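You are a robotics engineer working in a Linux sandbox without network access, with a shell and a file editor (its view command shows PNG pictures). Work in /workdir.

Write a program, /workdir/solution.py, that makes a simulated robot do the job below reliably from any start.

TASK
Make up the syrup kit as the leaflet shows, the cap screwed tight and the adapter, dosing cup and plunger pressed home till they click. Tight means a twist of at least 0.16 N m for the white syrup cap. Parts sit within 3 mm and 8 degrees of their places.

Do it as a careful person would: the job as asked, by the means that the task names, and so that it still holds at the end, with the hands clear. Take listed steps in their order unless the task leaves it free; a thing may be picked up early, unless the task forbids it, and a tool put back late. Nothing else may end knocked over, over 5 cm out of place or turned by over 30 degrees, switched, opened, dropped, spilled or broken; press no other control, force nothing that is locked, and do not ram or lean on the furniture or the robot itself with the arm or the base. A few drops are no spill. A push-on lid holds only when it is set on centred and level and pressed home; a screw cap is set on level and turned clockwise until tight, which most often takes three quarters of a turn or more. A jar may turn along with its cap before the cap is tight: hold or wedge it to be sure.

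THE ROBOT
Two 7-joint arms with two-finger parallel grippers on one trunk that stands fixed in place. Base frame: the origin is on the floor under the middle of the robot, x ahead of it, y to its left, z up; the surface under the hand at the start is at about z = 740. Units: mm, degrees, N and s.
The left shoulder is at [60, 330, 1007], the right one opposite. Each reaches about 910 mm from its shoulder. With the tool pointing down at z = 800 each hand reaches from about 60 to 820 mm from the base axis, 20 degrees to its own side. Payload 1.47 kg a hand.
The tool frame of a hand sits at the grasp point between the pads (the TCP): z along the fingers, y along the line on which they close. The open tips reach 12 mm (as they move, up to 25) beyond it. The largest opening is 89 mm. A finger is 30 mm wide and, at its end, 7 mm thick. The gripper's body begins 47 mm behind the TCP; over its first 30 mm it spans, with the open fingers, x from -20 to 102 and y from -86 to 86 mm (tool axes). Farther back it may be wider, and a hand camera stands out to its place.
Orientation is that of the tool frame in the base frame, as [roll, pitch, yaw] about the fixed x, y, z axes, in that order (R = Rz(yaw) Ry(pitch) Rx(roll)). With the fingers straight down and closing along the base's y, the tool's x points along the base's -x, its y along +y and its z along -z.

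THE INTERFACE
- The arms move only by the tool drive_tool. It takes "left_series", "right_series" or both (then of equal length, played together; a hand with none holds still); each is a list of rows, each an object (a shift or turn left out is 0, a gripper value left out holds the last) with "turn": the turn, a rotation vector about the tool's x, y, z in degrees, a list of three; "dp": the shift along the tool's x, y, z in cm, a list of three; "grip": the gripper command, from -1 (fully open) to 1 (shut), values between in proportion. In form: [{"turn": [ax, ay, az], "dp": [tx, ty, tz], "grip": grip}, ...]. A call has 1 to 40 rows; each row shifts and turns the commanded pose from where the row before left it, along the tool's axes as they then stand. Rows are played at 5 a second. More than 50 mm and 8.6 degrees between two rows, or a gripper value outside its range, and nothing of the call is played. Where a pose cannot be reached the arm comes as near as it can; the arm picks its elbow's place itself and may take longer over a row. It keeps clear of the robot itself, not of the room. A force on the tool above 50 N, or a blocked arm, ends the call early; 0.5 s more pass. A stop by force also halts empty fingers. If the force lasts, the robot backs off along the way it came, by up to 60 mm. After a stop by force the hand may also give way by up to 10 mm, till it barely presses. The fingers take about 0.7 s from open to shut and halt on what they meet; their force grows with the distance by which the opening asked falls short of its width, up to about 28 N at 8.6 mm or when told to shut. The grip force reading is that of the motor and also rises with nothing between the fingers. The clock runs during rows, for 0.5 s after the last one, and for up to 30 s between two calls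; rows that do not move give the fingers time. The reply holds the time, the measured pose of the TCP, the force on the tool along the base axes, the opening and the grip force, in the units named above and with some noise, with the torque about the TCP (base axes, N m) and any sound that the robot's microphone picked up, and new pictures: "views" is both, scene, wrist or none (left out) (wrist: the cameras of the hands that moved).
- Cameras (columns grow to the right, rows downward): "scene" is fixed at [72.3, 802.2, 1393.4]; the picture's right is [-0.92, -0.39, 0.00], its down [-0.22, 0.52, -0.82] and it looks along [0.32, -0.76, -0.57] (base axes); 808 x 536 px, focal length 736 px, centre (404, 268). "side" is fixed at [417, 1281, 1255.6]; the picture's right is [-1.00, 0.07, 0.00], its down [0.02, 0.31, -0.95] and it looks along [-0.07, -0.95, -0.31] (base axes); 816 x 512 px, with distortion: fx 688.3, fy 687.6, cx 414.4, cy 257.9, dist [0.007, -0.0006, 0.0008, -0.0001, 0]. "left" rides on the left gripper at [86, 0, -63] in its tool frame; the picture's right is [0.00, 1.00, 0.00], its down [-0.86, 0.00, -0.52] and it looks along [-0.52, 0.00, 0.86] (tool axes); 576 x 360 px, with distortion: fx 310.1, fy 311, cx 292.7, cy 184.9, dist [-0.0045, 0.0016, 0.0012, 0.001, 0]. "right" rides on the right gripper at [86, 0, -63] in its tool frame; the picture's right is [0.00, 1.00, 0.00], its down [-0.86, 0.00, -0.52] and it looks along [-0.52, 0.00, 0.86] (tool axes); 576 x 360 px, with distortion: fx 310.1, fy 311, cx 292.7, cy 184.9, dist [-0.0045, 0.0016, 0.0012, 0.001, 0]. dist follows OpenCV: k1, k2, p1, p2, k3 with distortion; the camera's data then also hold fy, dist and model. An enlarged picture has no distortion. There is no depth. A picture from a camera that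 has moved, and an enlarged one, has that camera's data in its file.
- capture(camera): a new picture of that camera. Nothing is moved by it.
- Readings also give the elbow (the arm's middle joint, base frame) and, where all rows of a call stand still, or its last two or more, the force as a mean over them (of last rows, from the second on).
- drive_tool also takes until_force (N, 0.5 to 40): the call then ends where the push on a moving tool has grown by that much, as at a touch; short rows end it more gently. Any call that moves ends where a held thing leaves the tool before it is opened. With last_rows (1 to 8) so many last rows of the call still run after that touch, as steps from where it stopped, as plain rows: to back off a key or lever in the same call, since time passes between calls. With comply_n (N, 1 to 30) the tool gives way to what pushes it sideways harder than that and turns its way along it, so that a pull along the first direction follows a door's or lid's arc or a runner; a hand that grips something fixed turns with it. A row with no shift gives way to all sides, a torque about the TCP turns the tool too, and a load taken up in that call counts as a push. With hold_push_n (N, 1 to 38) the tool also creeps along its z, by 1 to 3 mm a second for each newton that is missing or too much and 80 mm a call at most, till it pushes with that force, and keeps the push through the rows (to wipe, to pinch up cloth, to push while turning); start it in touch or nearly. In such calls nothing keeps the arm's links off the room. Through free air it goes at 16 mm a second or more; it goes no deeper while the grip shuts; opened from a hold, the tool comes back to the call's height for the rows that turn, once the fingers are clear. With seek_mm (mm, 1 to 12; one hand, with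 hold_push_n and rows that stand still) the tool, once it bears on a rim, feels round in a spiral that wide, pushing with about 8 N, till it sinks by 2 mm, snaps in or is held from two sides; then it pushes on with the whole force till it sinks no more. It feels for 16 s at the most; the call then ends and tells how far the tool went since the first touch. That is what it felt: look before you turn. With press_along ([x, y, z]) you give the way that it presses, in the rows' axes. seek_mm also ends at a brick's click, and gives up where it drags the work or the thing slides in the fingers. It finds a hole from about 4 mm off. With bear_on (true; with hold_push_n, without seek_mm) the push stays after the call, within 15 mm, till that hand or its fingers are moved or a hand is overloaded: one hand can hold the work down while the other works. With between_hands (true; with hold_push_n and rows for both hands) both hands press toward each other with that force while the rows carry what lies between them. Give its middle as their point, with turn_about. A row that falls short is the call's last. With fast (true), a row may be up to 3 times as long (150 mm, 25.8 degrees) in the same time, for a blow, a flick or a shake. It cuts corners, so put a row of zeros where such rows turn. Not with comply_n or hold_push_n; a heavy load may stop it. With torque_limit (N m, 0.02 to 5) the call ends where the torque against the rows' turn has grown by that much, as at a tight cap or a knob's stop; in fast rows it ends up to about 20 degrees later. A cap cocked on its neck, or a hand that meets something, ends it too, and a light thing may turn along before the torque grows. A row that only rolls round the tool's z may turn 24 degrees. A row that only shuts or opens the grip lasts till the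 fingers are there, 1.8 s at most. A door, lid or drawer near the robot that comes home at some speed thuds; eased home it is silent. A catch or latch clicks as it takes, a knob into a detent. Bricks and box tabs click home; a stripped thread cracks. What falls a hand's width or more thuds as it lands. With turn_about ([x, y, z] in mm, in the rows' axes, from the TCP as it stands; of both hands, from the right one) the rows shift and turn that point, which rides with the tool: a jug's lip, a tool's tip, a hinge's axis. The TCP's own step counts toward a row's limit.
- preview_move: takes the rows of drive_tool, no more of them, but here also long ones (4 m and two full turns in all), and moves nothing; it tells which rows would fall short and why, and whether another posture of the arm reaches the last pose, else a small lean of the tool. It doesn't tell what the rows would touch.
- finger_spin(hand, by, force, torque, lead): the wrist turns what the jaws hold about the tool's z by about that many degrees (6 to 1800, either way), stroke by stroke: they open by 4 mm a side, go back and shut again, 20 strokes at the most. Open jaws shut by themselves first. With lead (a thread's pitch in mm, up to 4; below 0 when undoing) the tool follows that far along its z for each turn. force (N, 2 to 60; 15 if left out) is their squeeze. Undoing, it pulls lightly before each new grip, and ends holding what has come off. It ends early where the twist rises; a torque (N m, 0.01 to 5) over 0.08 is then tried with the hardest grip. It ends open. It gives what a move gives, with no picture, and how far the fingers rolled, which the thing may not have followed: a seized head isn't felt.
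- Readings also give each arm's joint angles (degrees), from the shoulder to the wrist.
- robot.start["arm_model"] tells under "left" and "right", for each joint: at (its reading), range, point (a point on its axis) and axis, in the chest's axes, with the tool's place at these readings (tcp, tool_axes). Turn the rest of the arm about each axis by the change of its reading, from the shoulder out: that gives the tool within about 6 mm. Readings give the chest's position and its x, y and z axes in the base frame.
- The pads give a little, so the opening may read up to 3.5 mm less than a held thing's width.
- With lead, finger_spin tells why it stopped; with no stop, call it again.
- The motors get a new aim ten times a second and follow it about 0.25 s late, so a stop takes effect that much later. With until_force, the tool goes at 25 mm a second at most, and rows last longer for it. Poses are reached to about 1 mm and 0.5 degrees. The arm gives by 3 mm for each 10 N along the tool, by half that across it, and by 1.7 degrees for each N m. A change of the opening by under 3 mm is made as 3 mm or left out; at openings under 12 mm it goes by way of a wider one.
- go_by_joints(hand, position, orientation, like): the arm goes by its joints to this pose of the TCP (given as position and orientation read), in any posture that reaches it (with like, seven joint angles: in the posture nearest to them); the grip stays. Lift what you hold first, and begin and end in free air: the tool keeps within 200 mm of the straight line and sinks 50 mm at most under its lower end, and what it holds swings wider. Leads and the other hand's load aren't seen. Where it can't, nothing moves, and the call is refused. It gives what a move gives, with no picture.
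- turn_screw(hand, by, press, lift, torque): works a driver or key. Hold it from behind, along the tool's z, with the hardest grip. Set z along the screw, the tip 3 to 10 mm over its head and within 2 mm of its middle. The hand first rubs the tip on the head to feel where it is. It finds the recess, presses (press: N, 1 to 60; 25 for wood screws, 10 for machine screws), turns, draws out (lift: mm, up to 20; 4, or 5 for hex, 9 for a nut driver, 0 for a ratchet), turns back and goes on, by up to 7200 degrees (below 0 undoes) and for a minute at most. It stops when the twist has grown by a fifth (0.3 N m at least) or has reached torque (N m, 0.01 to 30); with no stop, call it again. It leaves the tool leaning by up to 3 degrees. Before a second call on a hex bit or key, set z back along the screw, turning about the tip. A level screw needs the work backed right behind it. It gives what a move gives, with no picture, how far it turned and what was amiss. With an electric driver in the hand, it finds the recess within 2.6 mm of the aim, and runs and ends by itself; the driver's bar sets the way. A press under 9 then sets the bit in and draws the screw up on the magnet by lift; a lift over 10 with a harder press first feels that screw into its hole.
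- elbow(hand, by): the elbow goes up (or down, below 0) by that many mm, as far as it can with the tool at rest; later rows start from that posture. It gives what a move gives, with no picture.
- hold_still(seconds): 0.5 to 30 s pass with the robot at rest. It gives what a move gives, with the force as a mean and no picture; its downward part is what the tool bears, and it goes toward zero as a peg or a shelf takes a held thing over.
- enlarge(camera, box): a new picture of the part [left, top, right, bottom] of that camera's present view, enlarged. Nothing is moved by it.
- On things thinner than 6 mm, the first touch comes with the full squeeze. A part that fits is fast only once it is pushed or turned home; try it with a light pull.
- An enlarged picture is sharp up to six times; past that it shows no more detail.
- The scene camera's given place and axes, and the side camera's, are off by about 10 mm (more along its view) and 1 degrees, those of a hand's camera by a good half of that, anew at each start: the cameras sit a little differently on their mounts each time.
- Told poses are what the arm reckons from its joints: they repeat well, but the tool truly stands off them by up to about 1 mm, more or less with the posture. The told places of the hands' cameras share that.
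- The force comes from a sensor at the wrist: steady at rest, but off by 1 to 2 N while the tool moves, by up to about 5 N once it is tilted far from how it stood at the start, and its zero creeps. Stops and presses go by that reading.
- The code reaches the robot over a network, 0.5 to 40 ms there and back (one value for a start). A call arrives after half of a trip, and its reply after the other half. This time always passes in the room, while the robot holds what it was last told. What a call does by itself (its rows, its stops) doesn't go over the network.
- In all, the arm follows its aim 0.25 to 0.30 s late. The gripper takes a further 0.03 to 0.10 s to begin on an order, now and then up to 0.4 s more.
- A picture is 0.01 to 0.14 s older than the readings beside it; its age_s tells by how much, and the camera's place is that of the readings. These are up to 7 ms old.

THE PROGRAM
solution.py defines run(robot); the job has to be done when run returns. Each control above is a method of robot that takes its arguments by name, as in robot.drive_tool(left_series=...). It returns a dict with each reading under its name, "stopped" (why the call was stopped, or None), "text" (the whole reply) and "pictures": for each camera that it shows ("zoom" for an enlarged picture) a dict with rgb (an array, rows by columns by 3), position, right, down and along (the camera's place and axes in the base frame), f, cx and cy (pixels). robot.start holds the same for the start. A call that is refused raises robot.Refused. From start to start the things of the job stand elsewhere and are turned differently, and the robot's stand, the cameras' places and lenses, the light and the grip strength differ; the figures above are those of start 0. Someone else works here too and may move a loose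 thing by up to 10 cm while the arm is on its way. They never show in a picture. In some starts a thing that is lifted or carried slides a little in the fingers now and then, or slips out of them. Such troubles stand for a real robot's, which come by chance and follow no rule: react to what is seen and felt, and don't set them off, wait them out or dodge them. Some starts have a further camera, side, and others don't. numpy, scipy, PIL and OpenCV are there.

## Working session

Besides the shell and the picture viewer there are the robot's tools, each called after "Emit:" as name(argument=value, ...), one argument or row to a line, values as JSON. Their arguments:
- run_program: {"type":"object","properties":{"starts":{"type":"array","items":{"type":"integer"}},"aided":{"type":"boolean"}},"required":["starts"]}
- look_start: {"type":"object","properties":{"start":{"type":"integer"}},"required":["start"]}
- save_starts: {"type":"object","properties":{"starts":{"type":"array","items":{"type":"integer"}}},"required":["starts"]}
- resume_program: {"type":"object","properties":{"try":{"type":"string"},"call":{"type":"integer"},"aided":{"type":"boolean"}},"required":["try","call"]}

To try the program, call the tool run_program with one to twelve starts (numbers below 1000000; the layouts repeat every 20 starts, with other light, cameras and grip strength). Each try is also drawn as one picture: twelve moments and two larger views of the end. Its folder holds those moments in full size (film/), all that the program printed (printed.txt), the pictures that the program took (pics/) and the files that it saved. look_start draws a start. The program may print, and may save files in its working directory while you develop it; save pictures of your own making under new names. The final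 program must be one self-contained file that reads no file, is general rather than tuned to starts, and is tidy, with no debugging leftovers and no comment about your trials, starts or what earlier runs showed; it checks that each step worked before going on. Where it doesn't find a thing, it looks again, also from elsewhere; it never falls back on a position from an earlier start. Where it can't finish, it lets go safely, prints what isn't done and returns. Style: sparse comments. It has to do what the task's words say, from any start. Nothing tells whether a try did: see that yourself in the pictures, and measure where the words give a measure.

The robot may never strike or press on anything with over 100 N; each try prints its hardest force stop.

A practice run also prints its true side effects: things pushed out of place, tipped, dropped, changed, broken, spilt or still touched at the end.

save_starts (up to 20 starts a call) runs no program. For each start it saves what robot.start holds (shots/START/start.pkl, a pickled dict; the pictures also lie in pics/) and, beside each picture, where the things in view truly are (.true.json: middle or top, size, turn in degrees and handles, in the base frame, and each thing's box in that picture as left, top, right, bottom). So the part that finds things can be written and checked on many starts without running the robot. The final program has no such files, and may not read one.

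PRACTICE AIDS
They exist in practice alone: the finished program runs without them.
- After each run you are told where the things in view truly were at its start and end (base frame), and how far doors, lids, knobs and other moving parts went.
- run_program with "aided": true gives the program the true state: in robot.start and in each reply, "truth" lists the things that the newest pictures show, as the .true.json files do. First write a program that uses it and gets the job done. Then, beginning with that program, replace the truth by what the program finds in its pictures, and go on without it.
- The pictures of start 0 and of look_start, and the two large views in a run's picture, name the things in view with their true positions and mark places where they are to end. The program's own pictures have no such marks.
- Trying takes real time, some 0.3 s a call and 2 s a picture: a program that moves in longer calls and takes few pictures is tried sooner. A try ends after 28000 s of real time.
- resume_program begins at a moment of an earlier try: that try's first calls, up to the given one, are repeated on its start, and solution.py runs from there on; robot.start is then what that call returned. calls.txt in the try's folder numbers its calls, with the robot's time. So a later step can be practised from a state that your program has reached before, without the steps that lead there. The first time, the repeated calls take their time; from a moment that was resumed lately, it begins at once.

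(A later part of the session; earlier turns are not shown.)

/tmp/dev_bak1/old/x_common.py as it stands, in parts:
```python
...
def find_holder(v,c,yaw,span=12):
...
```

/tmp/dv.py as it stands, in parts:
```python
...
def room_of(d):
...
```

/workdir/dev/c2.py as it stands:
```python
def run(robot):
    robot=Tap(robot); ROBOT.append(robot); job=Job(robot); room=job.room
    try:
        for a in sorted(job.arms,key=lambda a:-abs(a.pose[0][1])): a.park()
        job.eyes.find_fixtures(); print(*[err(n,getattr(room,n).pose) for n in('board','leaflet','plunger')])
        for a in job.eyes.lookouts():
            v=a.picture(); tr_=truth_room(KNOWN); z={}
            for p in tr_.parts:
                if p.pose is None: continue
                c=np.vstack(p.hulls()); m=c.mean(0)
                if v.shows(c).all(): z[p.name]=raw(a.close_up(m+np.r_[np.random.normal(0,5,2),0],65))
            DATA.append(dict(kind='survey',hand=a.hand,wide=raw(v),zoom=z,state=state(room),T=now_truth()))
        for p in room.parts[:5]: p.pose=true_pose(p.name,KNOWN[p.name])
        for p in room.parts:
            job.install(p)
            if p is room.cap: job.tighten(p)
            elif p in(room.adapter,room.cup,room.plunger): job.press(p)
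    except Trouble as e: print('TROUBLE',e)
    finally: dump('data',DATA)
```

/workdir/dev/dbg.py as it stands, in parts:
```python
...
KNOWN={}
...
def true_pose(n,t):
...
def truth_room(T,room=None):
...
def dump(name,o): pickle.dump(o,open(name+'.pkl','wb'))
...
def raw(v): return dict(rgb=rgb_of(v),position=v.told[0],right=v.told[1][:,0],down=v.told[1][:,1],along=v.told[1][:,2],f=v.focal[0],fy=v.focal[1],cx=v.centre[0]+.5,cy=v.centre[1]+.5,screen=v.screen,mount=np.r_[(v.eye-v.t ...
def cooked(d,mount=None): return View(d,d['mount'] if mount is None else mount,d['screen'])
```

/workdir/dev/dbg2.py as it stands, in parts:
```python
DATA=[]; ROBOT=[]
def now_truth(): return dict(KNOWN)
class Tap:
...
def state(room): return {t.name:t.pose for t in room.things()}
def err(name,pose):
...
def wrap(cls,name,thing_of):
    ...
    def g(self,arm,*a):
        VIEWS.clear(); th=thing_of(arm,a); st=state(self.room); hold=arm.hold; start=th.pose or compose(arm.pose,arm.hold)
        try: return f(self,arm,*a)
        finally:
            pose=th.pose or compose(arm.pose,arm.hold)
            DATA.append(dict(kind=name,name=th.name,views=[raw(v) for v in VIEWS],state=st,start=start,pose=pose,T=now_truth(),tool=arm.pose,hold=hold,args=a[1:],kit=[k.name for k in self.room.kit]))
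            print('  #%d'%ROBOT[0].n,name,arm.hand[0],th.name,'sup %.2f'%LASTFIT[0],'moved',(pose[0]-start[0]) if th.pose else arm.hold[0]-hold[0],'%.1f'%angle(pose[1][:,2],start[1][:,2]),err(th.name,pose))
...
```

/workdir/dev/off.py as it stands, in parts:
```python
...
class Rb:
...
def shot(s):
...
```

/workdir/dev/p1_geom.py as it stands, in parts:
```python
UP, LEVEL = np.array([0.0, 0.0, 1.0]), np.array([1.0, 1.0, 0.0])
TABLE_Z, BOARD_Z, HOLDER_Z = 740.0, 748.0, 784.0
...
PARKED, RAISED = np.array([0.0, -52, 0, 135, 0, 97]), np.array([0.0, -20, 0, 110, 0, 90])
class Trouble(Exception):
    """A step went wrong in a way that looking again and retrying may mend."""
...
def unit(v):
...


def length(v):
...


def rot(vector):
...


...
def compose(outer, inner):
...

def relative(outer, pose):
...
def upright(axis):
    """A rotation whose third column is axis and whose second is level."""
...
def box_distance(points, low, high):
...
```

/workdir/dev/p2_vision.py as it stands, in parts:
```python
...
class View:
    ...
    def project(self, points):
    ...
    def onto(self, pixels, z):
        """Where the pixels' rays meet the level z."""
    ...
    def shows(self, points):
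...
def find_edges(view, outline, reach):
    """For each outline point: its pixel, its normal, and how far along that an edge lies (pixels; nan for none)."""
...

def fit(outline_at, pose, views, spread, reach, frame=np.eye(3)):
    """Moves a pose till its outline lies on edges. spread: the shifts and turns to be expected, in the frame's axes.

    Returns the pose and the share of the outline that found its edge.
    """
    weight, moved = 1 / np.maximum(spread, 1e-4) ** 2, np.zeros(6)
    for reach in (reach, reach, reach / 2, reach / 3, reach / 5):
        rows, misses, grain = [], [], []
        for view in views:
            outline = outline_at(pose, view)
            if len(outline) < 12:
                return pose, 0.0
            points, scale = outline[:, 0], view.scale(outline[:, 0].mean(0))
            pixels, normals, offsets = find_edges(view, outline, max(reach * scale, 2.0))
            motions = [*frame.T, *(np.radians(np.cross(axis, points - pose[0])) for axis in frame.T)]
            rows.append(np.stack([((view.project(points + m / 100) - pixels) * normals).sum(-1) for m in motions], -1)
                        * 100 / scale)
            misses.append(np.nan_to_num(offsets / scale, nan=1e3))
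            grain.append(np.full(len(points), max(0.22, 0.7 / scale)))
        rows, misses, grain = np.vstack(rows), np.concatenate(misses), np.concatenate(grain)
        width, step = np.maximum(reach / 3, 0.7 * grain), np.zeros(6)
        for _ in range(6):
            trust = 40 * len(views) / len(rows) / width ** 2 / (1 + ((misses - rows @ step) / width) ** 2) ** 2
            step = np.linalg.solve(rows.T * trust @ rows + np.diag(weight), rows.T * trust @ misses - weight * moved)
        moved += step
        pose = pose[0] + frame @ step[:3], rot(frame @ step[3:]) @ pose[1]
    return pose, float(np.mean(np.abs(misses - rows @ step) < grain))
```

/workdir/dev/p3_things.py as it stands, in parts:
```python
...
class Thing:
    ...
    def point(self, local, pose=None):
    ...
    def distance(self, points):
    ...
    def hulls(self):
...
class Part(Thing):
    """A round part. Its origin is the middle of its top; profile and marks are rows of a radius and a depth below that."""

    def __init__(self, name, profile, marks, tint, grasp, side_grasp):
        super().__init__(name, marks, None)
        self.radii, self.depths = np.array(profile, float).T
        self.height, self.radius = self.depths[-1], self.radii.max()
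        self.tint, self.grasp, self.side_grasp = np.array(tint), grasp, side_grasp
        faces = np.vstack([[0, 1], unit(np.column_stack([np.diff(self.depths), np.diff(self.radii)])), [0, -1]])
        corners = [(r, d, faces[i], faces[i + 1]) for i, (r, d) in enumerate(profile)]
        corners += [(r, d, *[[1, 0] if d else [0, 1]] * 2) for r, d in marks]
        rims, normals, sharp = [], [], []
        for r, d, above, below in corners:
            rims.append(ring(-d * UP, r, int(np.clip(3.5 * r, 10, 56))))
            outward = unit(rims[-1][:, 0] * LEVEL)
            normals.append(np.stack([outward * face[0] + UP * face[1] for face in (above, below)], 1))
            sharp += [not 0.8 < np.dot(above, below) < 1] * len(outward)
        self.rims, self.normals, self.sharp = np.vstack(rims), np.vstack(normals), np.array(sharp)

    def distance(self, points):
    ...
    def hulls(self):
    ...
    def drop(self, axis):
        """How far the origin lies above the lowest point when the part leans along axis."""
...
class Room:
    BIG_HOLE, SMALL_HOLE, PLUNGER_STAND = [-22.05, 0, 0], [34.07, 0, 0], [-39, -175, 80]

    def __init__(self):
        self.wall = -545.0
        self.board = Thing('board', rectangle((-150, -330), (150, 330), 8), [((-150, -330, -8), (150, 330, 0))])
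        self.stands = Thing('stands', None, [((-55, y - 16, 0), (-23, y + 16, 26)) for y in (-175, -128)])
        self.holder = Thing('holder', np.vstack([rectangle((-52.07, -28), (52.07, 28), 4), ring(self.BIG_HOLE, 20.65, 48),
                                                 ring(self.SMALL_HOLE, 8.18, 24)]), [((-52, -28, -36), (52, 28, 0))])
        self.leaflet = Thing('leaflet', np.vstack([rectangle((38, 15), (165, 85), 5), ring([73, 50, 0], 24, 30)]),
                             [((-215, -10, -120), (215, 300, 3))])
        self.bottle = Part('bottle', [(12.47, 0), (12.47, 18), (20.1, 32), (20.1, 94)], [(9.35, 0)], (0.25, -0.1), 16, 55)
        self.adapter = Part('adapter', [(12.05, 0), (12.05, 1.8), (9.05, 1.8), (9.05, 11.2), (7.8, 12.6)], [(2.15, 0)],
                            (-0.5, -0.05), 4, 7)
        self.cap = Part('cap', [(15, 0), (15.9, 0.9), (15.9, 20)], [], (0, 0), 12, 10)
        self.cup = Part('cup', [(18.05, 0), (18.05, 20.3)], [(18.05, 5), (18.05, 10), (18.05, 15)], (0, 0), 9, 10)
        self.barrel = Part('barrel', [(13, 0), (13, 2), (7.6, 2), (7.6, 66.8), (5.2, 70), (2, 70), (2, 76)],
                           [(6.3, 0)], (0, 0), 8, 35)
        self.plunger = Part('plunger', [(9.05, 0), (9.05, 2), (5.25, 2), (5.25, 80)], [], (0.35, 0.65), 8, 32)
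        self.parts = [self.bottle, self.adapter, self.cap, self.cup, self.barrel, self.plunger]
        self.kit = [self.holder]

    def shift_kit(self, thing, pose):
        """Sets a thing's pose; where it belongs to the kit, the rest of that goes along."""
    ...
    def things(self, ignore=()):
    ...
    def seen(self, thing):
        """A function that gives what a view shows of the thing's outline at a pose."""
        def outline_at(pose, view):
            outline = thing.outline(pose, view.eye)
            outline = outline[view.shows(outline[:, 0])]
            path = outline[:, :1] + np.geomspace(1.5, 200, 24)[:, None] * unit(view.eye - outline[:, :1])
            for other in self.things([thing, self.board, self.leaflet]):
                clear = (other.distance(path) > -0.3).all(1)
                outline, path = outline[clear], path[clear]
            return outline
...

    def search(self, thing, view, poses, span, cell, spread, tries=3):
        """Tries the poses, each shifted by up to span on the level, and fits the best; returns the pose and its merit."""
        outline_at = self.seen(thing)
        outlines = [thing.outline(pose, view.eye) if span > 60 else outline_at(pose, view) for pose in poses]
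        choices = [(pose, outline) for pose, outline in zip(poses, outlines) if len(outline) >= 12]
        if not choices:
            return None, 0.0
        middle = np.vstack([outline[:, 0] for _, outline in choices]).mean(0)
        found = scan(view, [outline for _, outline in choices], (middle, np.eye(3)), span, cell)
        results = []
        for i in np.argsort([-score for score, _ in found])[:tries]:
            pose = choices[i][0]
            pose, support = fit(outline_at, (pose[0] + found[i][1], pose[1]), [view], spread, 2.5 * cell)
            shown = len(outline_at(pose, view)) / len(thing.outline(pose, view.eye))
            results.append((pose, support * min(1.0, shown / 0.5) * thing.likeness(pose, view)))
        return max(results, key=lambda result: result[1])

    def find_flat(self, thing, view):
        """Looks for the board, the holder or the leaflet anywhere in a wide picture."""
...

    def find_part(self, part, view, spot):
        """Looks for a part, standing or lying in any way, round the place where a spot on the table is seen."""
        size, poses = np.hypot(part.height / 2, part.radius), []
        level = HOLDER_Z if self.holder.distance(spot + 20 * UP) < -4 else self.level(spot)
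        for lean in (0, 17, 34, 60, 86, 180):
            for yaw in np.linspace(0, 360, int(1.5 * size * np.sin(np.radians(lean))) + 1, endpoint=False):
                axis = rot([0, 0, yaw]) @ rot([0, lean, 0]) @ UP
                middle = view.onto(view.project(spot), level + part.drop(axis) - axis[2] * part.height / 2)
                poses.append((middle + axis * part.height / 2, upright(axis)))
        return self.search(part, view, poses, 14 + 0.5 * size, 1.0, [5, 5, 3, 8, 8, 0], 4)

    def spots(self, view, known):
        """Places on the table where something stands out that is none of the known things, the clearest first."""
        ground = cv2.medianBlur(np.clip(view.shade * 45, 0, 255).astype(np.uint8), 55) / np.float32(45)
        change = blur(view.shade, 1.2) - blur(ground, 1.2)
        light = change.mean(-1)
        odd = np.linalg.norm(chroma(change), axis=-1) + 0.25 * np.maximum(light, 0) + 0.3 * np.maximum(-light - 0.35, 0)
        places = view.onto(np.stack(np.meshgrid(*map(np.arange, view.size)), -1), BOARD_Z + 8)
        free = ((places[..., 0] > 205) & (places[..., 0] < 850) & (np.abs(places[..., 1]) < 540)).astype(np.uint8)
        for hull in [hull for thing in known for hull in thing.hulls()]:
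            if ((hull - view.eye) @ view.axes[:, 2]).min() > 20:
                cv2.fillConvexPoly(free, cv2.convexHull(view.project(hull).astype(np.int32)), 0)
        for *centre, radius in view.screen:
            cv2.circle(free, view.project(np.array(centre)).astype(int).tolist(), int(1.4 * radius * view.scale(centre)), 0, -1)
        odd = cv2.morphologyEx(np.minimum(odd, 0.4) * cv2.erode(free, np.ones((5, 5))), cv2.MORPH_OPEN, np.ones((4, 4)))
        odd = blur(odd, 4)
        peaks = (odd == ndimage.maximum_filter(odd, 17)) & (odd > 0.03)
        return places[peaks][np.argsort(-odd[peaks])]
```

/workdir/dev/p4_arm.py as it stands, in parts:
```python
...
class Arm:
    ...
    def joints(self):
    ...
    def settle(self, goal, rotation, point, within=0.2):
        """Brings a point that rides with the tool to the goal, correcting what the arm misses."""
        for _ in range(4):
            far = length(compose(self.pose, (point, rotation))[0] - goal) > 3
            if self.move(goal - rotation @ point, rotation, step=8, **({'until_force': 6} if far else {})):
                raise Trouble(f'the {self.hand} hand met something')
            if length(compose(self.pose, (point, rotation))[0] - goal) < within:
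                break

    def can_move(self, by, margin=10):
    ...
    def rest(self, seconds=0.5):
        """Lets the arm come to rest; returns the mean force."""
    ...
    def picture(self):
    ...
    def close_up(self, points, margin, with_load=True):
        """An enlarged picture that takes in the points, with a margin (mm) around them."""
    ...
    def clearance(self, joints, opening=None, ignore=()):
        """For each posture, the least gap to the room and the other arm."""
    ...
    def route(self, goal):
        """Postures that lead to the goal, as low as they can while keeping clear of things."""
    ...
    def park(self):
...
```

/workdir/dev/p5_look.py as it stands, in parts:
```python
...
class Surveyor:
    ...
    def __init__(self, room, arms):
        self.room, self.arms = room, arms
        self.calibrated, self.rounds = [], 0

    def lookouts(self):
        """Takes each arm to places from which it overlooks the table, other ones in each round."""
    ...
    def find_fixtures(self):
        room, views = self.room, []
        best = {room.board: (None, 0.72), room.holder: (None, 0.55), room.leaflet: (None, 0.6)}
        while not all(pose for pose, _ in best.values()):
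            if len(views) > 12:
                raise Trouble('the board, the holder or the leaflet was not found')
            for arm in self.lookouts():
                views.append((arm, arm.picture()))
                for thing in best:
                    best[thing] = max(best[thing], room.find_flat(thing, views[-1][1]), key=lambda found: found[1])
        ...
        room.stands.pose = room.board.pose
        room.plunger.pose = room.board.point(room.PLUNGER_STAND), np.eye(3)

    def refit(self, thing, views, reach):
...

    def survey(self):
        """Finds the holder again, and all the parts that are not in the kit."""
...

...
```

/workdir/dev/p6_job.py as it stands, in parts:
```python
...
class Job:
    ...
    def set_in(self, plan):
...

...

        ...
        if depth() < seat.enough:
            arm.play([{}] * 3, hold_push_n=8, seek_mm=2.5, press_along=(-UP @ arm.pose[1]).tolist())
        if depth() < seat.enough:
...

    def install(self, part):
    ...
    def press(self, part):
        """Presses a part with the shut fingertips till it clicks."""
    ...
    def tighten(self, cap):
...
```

View /workdir/view/a.png

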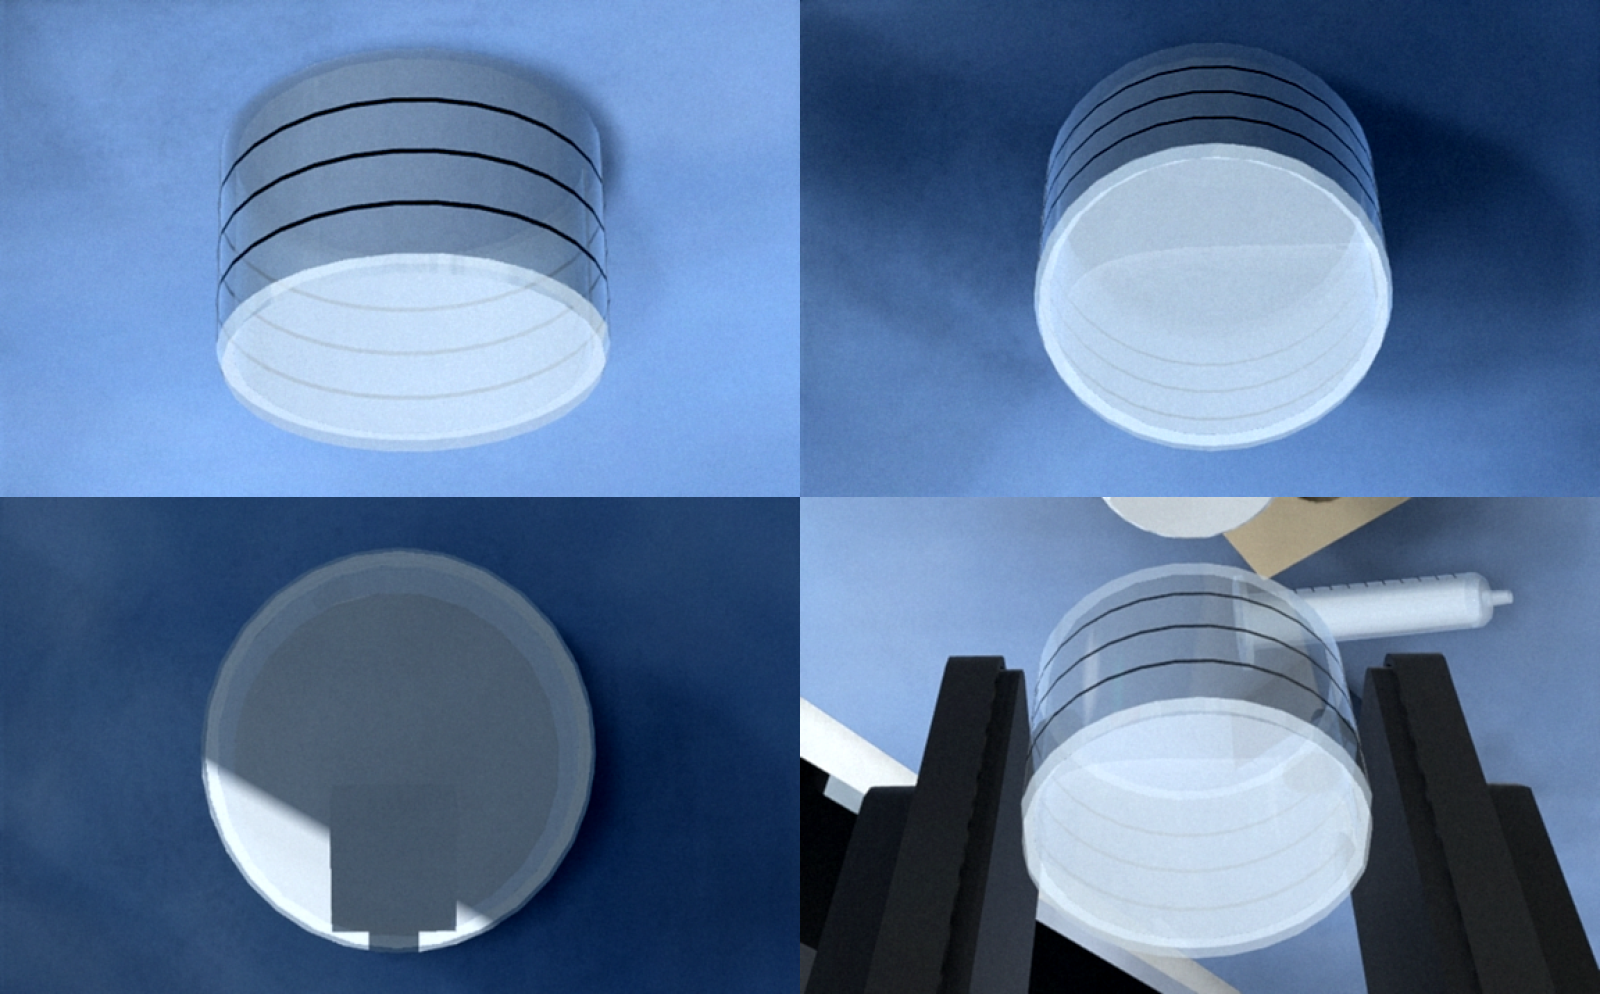

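```bash
cd /workdir; python3 - <<'E'
import re
p='dev/p2_vision.py'; s=open(p).read()
i=s.index('def fit(')
s=s[:i]+'''def fit(outline_at, pose, views, spread, reach, frame=np.eye(3), slack=0.3):
    """Moves a pose till its outline lies on edges; returns it and the share of the outline that found its edge.

    spread: the shifts and turns to be expected, in the frame's axes. slack: how far the views may disagree.
    """
    weight = 1 / np.maximum([*spread, *[slack * (len(views) > 1)] * 2 * len(views)], 1e-4) ** 2
    moved = np.zeros(len(weight))
    for reach in (reach, reach, reach / 2, reach / 3, reach / 5):
        rows, misses, grain = [], [], []
        for view, own in zip(views, 6 + np.arange(2 * len(views)).reshape(-1, 2)):
            outline = outline_at((pose[0] + view.axes[:, :2] @ moved[own], pose[1]), view)
            if len(outline) < 12:
                continue
            points, scale = outline[:, 0], view.scale(outline[:, 0].mean(0))
            pixels, normals, offsets = find_edges(view, outline, max(reach * scale, 2.0))
            motions = [*frame.T, *(np.radians(np.cross(axis, points - pose[0])) for axis in frame.T), *view.axes.T[:2]]
            rows.append(np.zeros((len(points), len(weight))))
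            for column, motion in zip([*range(6), *own], motions):
                rows[-1][:, column] = ((view.project(points + motion / 100) - pixels) * normals).sum(-1) * 100 / scale
            misses.append(np.nan_to_num(offsets / scale, nan=1e3))
            grain.append(np.full(len(points), max(0.22, 0.7 / scale)))
        if not rows:
            return pose, 0.0
        rows, misses, grain = np.vstack(rows), np.concatenate(misses), np.concatenate(grain)
        width, step = np.maximum(reach / 3, 0.7 * grain), np.zeros(len(weight))
        for _ in range(6):
            trust = 40 * len(views) / len(rows) / width ** 2 / (1 + ((misses - rows @ step) / width) ** 2) ** 2
            step = np.linalg.solve(rows.T * trust @ rows + np.diag(weight), rows.T * trust @ misses - weight * moved)
        moved += step
        pose = pose[0] + frame @ step[:3], rot(frame @ step[3:6]) @ pose[1]
    return pose, float(np.mean(np.abs(misses - rows @ step) < grain))


'''
open(p,'w').write(s)
p='dev/p3_things.py'; s=open(p).read()
s=s.replace('''    """A round part. Its origin is the middle of its top; profile and marks are rows of a radius and a depth below that."""
''','''    """A round part. Its origin is the middle of its top; profile has rows of a radius and a depth below that.

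    marks are further rings: a radius, a depth and the way they face (outward, upward).
    """
''')
s=s.replace("corners += [(r, d, *[[1, 0] if d else [0, 1]] * 2) for r, d in marks]","corners += [(r, d, face, face) for r, d, face in marks]")
s=s.replace("[-39, -175, 80]","[-40, -175, 80]").replace("[((-55, y - 16, 0), (-23, y + 16, 26)) for y in (-175, -128)]","[((-56, y - 16, 0), (-24, y + 16, 26)) for y in (-175, -120)]")
i=s.index("        self.bottle = Part("); j=s.index("        self.parts = [")
s=s[:i]+'''        top, side, far_side = (0, 1), (1, 0), (-1, 0)
        self.bottle = Part('bottle', [(12.47, 0), (12.47, 18), (20.1, 32), (20.1, 94)], [(9.35, 0, top)], (0.25, -0.1), 16, 55)
        self.adapter = Part('adapter', [(12.05, 0), (12.05, 1.8), (9.05, 1.8), (9.05, 11.2), (7.8, 12.6)], [(2.15, 0, top)],
                            (-0.5, -0.05), 4, 7)
        self.cap = Part('cap', [(15, 0), (15.9, 0.9), (15.9, 20)], [(16.1, 2.1, side)], (0, 0), 12, 10)
        self.cup = Part('cup', [(18.05, 0), (18.05, 20.3)], [(18.05, -1.3, far_side), *((18.05, d, side) for d in (5, 10, 15))],
                        (0, 0), 9, 10)
        self.barrel = Part('barrel', [(13, 0), (13, 2), (7.6, 2), (7.6, 66.8), (5.2, 70), (2, 70), (2, 76)],
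                           [(6.3, 0, top)], (0, 0), 8, 35)
        self.plunger = Part('plunger', [(9.05, 0), (9.05, 2), (5.25, 2), (5.25, 80)], [], (0.35, 0.65), 8, 32)
'''+s[j:]
open(p,'w').write(s)
E
cat > /tmp/prof.py <<'E'
exec(open('/tmp/dv.py').read().split("if __name__")[0])
from scipy.optimize import minimize
def load(name):
    out=[]
    for f in glob.glob('/workdir/runs/02[67]*/data.pkl'):
        for d in pickle.load(open(f,'rb')):
            if d.get('name')==name: out.append(d)
    return out
def score(make,D):
    tot=[]
    for d in D:
        room=room_of(d); th=make(); getattr(room,th.name).pose=None
        V=d.setdefault('V',[cooked(v) for v in d['views']]); p=d['pose'][0],np.eye(3)
        if d['kind']=='look_in_hand': p=d['start']
        best=max((fit(room.seen(th),(p[0]+dz*UP,p[1]),V,[2,2,2,1,1,0],1.) for dz in(-.8,0,.8)),key=lambda r:r[1])
        tot.append(best[1])
    return np.array(tot)
D=load('cap')
for r0,r1,d1,r2,d2 in [(15,15.9,.9,16.1,2.1),(14.8,15.8,1,16.1,2.1),(14.9,15.85,1,16.1,2),(14.9,15.85,1,16,2.3),(15,16,1,16.2,2.1),(14.8,15.9,1.1,16.1,2.2),(14.7,15.7,1,16,2.1),(14.9,15.9,1.2,16.1,2.4)]:
    s=score(lambda:Part('cap',[(r0,0),(r1,d1),(r1,20)],[(r2,d2,(1,0))],(0,0),12,10),D); print(r0,r1,d1,r2,d2,s,s.mean().round(3))
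D=load('cup')
for r,t,h,a in [(18.05,1.3,20.3,5),(18.05,1.0,20.3,5),(18.05,1.3,20.,5),(18.,1.2,20.3,4.7),(18.1,1.2,20.3,5.3),(18.2,1.2,20.3,5),(17.9,1.2,20.3,5)]:
    s=score(lambda:Part('cup',[(r,0),(r,h)],[(r,-t,(-1,0)),*((r,a+d,(1,0)) for d in(0,5,10))],(0,0),12,10),D); print(r,t,h,a,s,s.mean().round(3))
E
OMP_NUM_THREADS=1 python3 /tmp/prof.py
```

```text
15 15.9 0.9 16.1 2.1 [0.9  0.8  0.97 0.82 0.78 0.76 0.78 0.75 0.74] 0.811
14.8 15.8 1 16.1 2.1 [0.91 0.84 0.97 0.85 0.83 0.8  0.83 0.85 0.81] 0.855
14.9 15.85 1 16.1 2 [0.92 0.84 0.94 0.84 0.83 0.79 0.85 0.83 0.81] 0.849
14.9 15.85 1 16 2.3 [0.92 0.83 0.95 0.83 0.81 0.79 0.83 0.84 0.78] 0.842
15 16 1 16.2 2.1 [0.91 0.82 0.93 0.84 0.81 0.82 0.84 0.84 0.78] 0.843
14.8 15.9 1.1 16.1 2.2 [0.91 0.84 0.97 0.86 0.85 0.81 0.85 0.87 0.84] 0.867
14.7 15.7 1 16 2.1 [0.91 0.85 0.97 0.85 0.8  0.8  0.84 0.86 0.81] 0.854
14.9 15.9 1.2 16.1 2.4 [0.93 0.86 0.95 0.86 0.85 0.8  0.86 0.86 0.85] 0.868
18.05 1.3 20.3 5 [0.85 0.71 0.87 0.74 0.69] 0.772
18.05 1.0 20.3 5 [0.86 0.74 0.87 0.83 0.72] 0.806
18.05 1.3 20.0 5 [0.84 0.74 0.82 0.73 0.72] 0.77
18.0 1.2 20.3 4.7 [0.89 0.7  0.86 0.75 0.7 ] 0.781
18.1 1.2 20.3 5.3 [0.84 0.71 0.88 0.74 0.71] 0.777
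18.2 1.2 20.3 5 [0.8  0.72 0.87 0.73 0.69] 0.762
17.9 1.2 20.3 5 [0.84 0.74 0.88 0.76 0.74] 0.79
```

```bash
cd /workdir; python3 - <<'E'
p='dev/p3_things.py'; s=open(p).read()
s=s.replace("[(15, 0), (15.9, 0.9), (15.9, 20)], [(16.1, 2.1, side)]","[(14.85, 0), (15.9, 1.15), (15.9, 20)], [(16.1, 2.3, side)]")
s=s.replace("[(18.05, 0), (18.05, 20.3)], [(18.05, -1.3, far_side), *((18.05, d, side) for d in (5, 10, 15))]","[(18, 0), (18, 20.3)], [(18, -1, far_side), *((18, d, side) for d in (5, 10, 15))]")
s=s.replace('''                clear = (other.distance(path) > -0.3).all(1)
''','''                carried = thing is self.holder and other in self.kit
                clear = (other.distance(thing.point((path - pose[0]) @ pose[1]) if carried else path) > -0.3).all(1)
''')
s=s.replace('''    def search(self, thing, view, poses, span, cell, spread, tries=3):
        """Tries the poses, each shifted by up to span on the level, and fits the best; returns the pose and its merit."""''','''    def search(self, thing, view, poses, span, cell, spread, tries=3, frame=np.eye(3)):
        """Tries the poses, shifted by up to span along the frame's x and y, and fits the best; returns it and its merit."""''')
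s=s.replace("(middle, np.eye(3)), span, cell)","(middle, frame), span, cell)").replace("[view], spread, 2.5 * cell)","[view], spread, 2.5 * cell, frame)")
i=s.index("    def find_part("); j=s.index("    def spots(")
s=s[:i]+'''    def find_part(self, part, view, spot):
        """Looks for a part round the place where a spot on the table is seen; returns a pose for each way it may rest."""
        size, found = np.hypot(part.height / 2, part.radius), []
        level = HOLDER_Z if self.holder.distance(spot + 20 * UP) < -4 else self.level(spot)
        for leans in [0], [17, 34], [86], [180]:
            poses = []
            for lean in leans if part.height < 50 or leans == [86] or part is self.bottle and leans == [0] else ():
                for yaw in np.linspace(0, 360, int(3 * size * np.sin(np.radians(lean))) + 1, endpoint=False):
                    axis = rot([0, 0, yaw]) @ rot([0, lean, 0]) @ UP
                    middle = view.onto(view.project(spot), level + part.drop(axis) - axis[2] * part.height / 2)
                    poses.append((middle + axis * part.height / 2, upright(axis)))
            found.append(self.search(part, view, poses, 14 + 0.5 * size, 1.0, [5, 5, 3, 8, 8, 0]))
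        return [(pose, merit) for pose, merit in found if pose]

'''+s[j:]
s=s.replace('''        free = ((places[..., 0] > 205) & (places[..., 0] < 850) & (np.abs(places[..., 1]) < 540)).astype(np.uint8)
''','''        free = (box_distance((places - self.board.pose[0]) @ self.board.pose[1], (-178, -440, -99), (260, 440, 99)) < 0)
        free = free.astype(np.uint8)
''')
open(p,'w').write(s)

p='dev/p4_arm.py'; s=open(p).read()
s=s.replace('''            if length(compose(self.pose, (point, rotation))[0] - goal) < within:
                break
''','''            miss = length(compose(self.pose, (point, rotation))[0] - goal)
            if miss < within:
                break
        if miss > 2:
            raise Trouble(f'the {self.hand} hand fell short')
''')
open(p,'w').write(s)

p='dev/p5_look.py'; s=open(p).read()
s=s.replace("self.calibrated, self.rounds = [], 0","self.rounds = 0")
s=s.replace('''        room.plunger.pose = room.board.point(room.PLUNGER_STAND), np.eye(3)
''','')
i=s.index("    def survey(")
s=s[:i]+'''    def find_holder(self, arm):
        """Looks for the holder in all that the camera sees; returns whether it was found."""
        room = self.room
        pose, merit = room.find_flat(room.holder, arm.picture())
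        if merit > 0.4:
            view = arm.close_up(room.holder.point(room.holder.marks[:, 0], pose), 12)
            pose, merit = room.search(room.holder, view, [pose], 8, 1.0, [5, 5, 1, 0.1, 0.1, 3])
        if merit > 0.6:
            room.shift_kit(room.holder, pose)
        return merit > 0.6

    def survey(self, places):
        """Finds the holder and some parts anew. places: for each part, a function giving poses to try besides the table."""
        room, views, sightings = self.room, [], {part: [] for part in places}
        for arm in self.lookouts():
            self.find_holder(arm)
            for part in places:
                part.pose = None
            room.kit = [member for member in room.kit if member.pose]
            wide = arm.picture()
            for part in places:
                poses = places[part]()
                if poses and wide.shows(poses[0][0]):
                    views.append(arm.close_up(poses[0][0], 50))
                    sightings[part].append(room.search(part, views[-1], poses, 5, 1.0, [3, 3, 4, 3, 3, 0]))
            for spot in room.spots(wide, room.things([room.board]))[:10]:
                views.append(arm.close_up(spot, 65))
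                for part in places:
                    sightings[part] += room.find_part(part, views[-1], spot)
        return views, sightings

    def look(self, arm, thing, tilt):
        """Measures a thing near the hand, from two places where there is room. tilt: how far it may lean unexpectedly."""
        room, views = self.room, []
        points = np.vstack(thing.hulls())
        points = points[points[:, 2] > points[:, 2].max() - 35]
        aside = -50 * unit(arm.pose[1][:, 0] * LEVEL)
        if not arm.can_move(aside):
            aside = 45 * UP
        for shift in [None, aside, -aside] if arm.can_move(aside) else [None]:
            if shift is not None:
                arm.shift(shift)
            if len(views) < 2:
                arm.rest()
                views.append(arm.close_up(points, 12))
        spread = [5, 5, 2, tilt, tilt, 3 if thing is room.holder else 0]
        found = [room.search(thing, view, [thing.pose], 12, 0.5, spread) for view in views]
        fits = [fit(room.seen(thing), pose, views, spread, 1.2) for pose, _ in found if pose]
        pose, support = max(fits, key=lambda result: result[1], default=(None, 0))
        if support < 0.45:
            raise Trouble(f'the {thing.name} is not where it was')
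        room.shift_kit(thing, pose)

    def look_in_hand(self, arm):
        """Measures how the part sits between the fingers, in which it may have slid or swung."""
        part, room = arm.part, self.room
        arm.rest()
        view = arm.close_up(part.point(part.rims[:, 0], compose(arm.pose, arm.hold)), 7, with_load=False)
        for swings, span, spread in ([0], 2, [1, 0.5, 1, 2, 3, 2]), (range(-24, 25, 4), 10, [4, 1, 6, 3, 5, 3]):
            poses = [compose(arm.pose, compose((15 * UP, rot([0, swing, 0])), (arm.hold[0] - 15 * UP, arm.hold[1])))
                     for swing in swings]
            pose, merit = room.search(part, view, poses, span, 0.4, spread, 4, arm.pose[1])
            if merit > 0.6:
                break
        if merit < 0.4:
            raise Trouble(f'the {part.name} sits badly in the fingers')
        arm.hold = relative(arm.pose, pose)


'''
open(p,'w').write(s)

p='dev/p6_job.py'; s=open(p).read()
s=s.replace("seek_mm=2.5","seek_mm=3.5")
open(p,'w').write(s)

p='dev/dbg2.py'; s=open(p).read()
s=s.replace("kit=[k.name for k in self.room.kit]))","kit=[k.name for k in self.room.kit],n=ROBOT[0].n))")
s+='''
def log_survey(job):
    room=job.room; eyes=job.eyes
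    for arm in eyes.lookouts():
        wide=arm.picture(); spots=room.spots(wide,[room.holder,room.leaflet,room.stands])[:12]
        z=[raw(arm.close_up(s,65)) for s in spots]
        pl=room.board.point(room.PLUNGER_STAND)
        DATA.append(dict(kind='survey',hand=arm.hand,wide=raw(wide),spots=spots,zooms=z,stand=raw(arm.close_up(pl,50)) if wide.shows(pl) else None,state=state(room),T=now_truth()))
'''
open(p,'w').write(s)
open('dev/c2.py','w').write('''def run(robot):
    robot=Tap(robot); ROBOT.append(robot); job=Job(robot); room=job.room
    try:
        for a in sorted(job.arms,key=lambda a:-abs(a.pose[0][1])): a.park()
        job.eyes.find_fixtures(); print(*[err(n,getattr(room,n).pose) for n in('board','leaflet')])
        log_survey(job)
        for p in room.parts: p.pose=true_pose(p.name,KNOWN[p.name])
        for p in room.parts:
            job.install(p)
            if p is room.cap: job.tighten(p)
            elif p in(room.adapter,room.cup,room.plunger): job.press(p)
    except Trouble as e: print('TROUBLE',e)
    finally: dump('data',DATA)
''')
E
dev/mk.sh dev/dbg.py dev/dbg2.py dev/c2.py
cat > /tmp/a.py <<'E'
exec(open('/workdir/dev/off.py').read())
for s in range(20):
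    st,T=shot(s); job=Job(Rb(st)); o=[]
    for a in sorted(job.arms,key=lambda a:-abs(a.pose[0][1])):
        g=np.append(PARKED,np.clip(a.joints[6],-150,150))
        try:
            w=a.route(g); path=np.vstack([np.linspace(p,q,20) for p,q in zip([a.joints]+w,w)])
            tr=truth_room(T); r0=a.room; tr.wall=r0.wall; a.room=tr; c=a.clearance(path,ignore=[a.other]); a.room=r0
            o.append('%s ok%d %.0f/%.0f'%(a.hand[0],len(w),c.min(),c[0]))
        except Trouble: o.append(a.hand[0]+' NONE')
        st=dict(a.reply); st[a.hand+'_joint angles']=g; a.reply=a.other.reply=st
    print(s,*o,end=' | ')
E
python3 /tmp/a.py
```

```text
0 l ok2 55/55 r ok2 55/55 | 1 r ok3 3/3 l ok2 55/55 | 2 r ok2 15/15 l ok2 55/55 | 3 r ok5 3/3 l ok2 55/55 | 4 r ok2 3/3 l ok2 55/55 | 5 r ok2 3/3 l ok2 55/55 | 6 r ok2 3/3 l ok2 55/55 | 7 l ok3 55/55 r ok2 55/55 | 8 l ok3 55/55 r ok2 55/55 | 9 r ok5 3/3 l ok2 55/55 | 10 r ok2 55/55 l ok2 55/55 | 11 l ok2 55/55 r ok2 3/3 | 12 l ok3 55/55 r ok4 31/32 | 13 l ok2 55/55 r ok2 45/55 | 14 l ok2 55/55 r ok2 45/55 | 15 l ok2 55/55 r ok4 3/3 | 16 r ok2 3/3 l ok2 55/55 | 17 r ok2 3/3 l ok2 55/55 | 18 l ok2 55/55 r ok2 38/55 | 19 l ok2 55/55 r ok2 32/55 | 
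```

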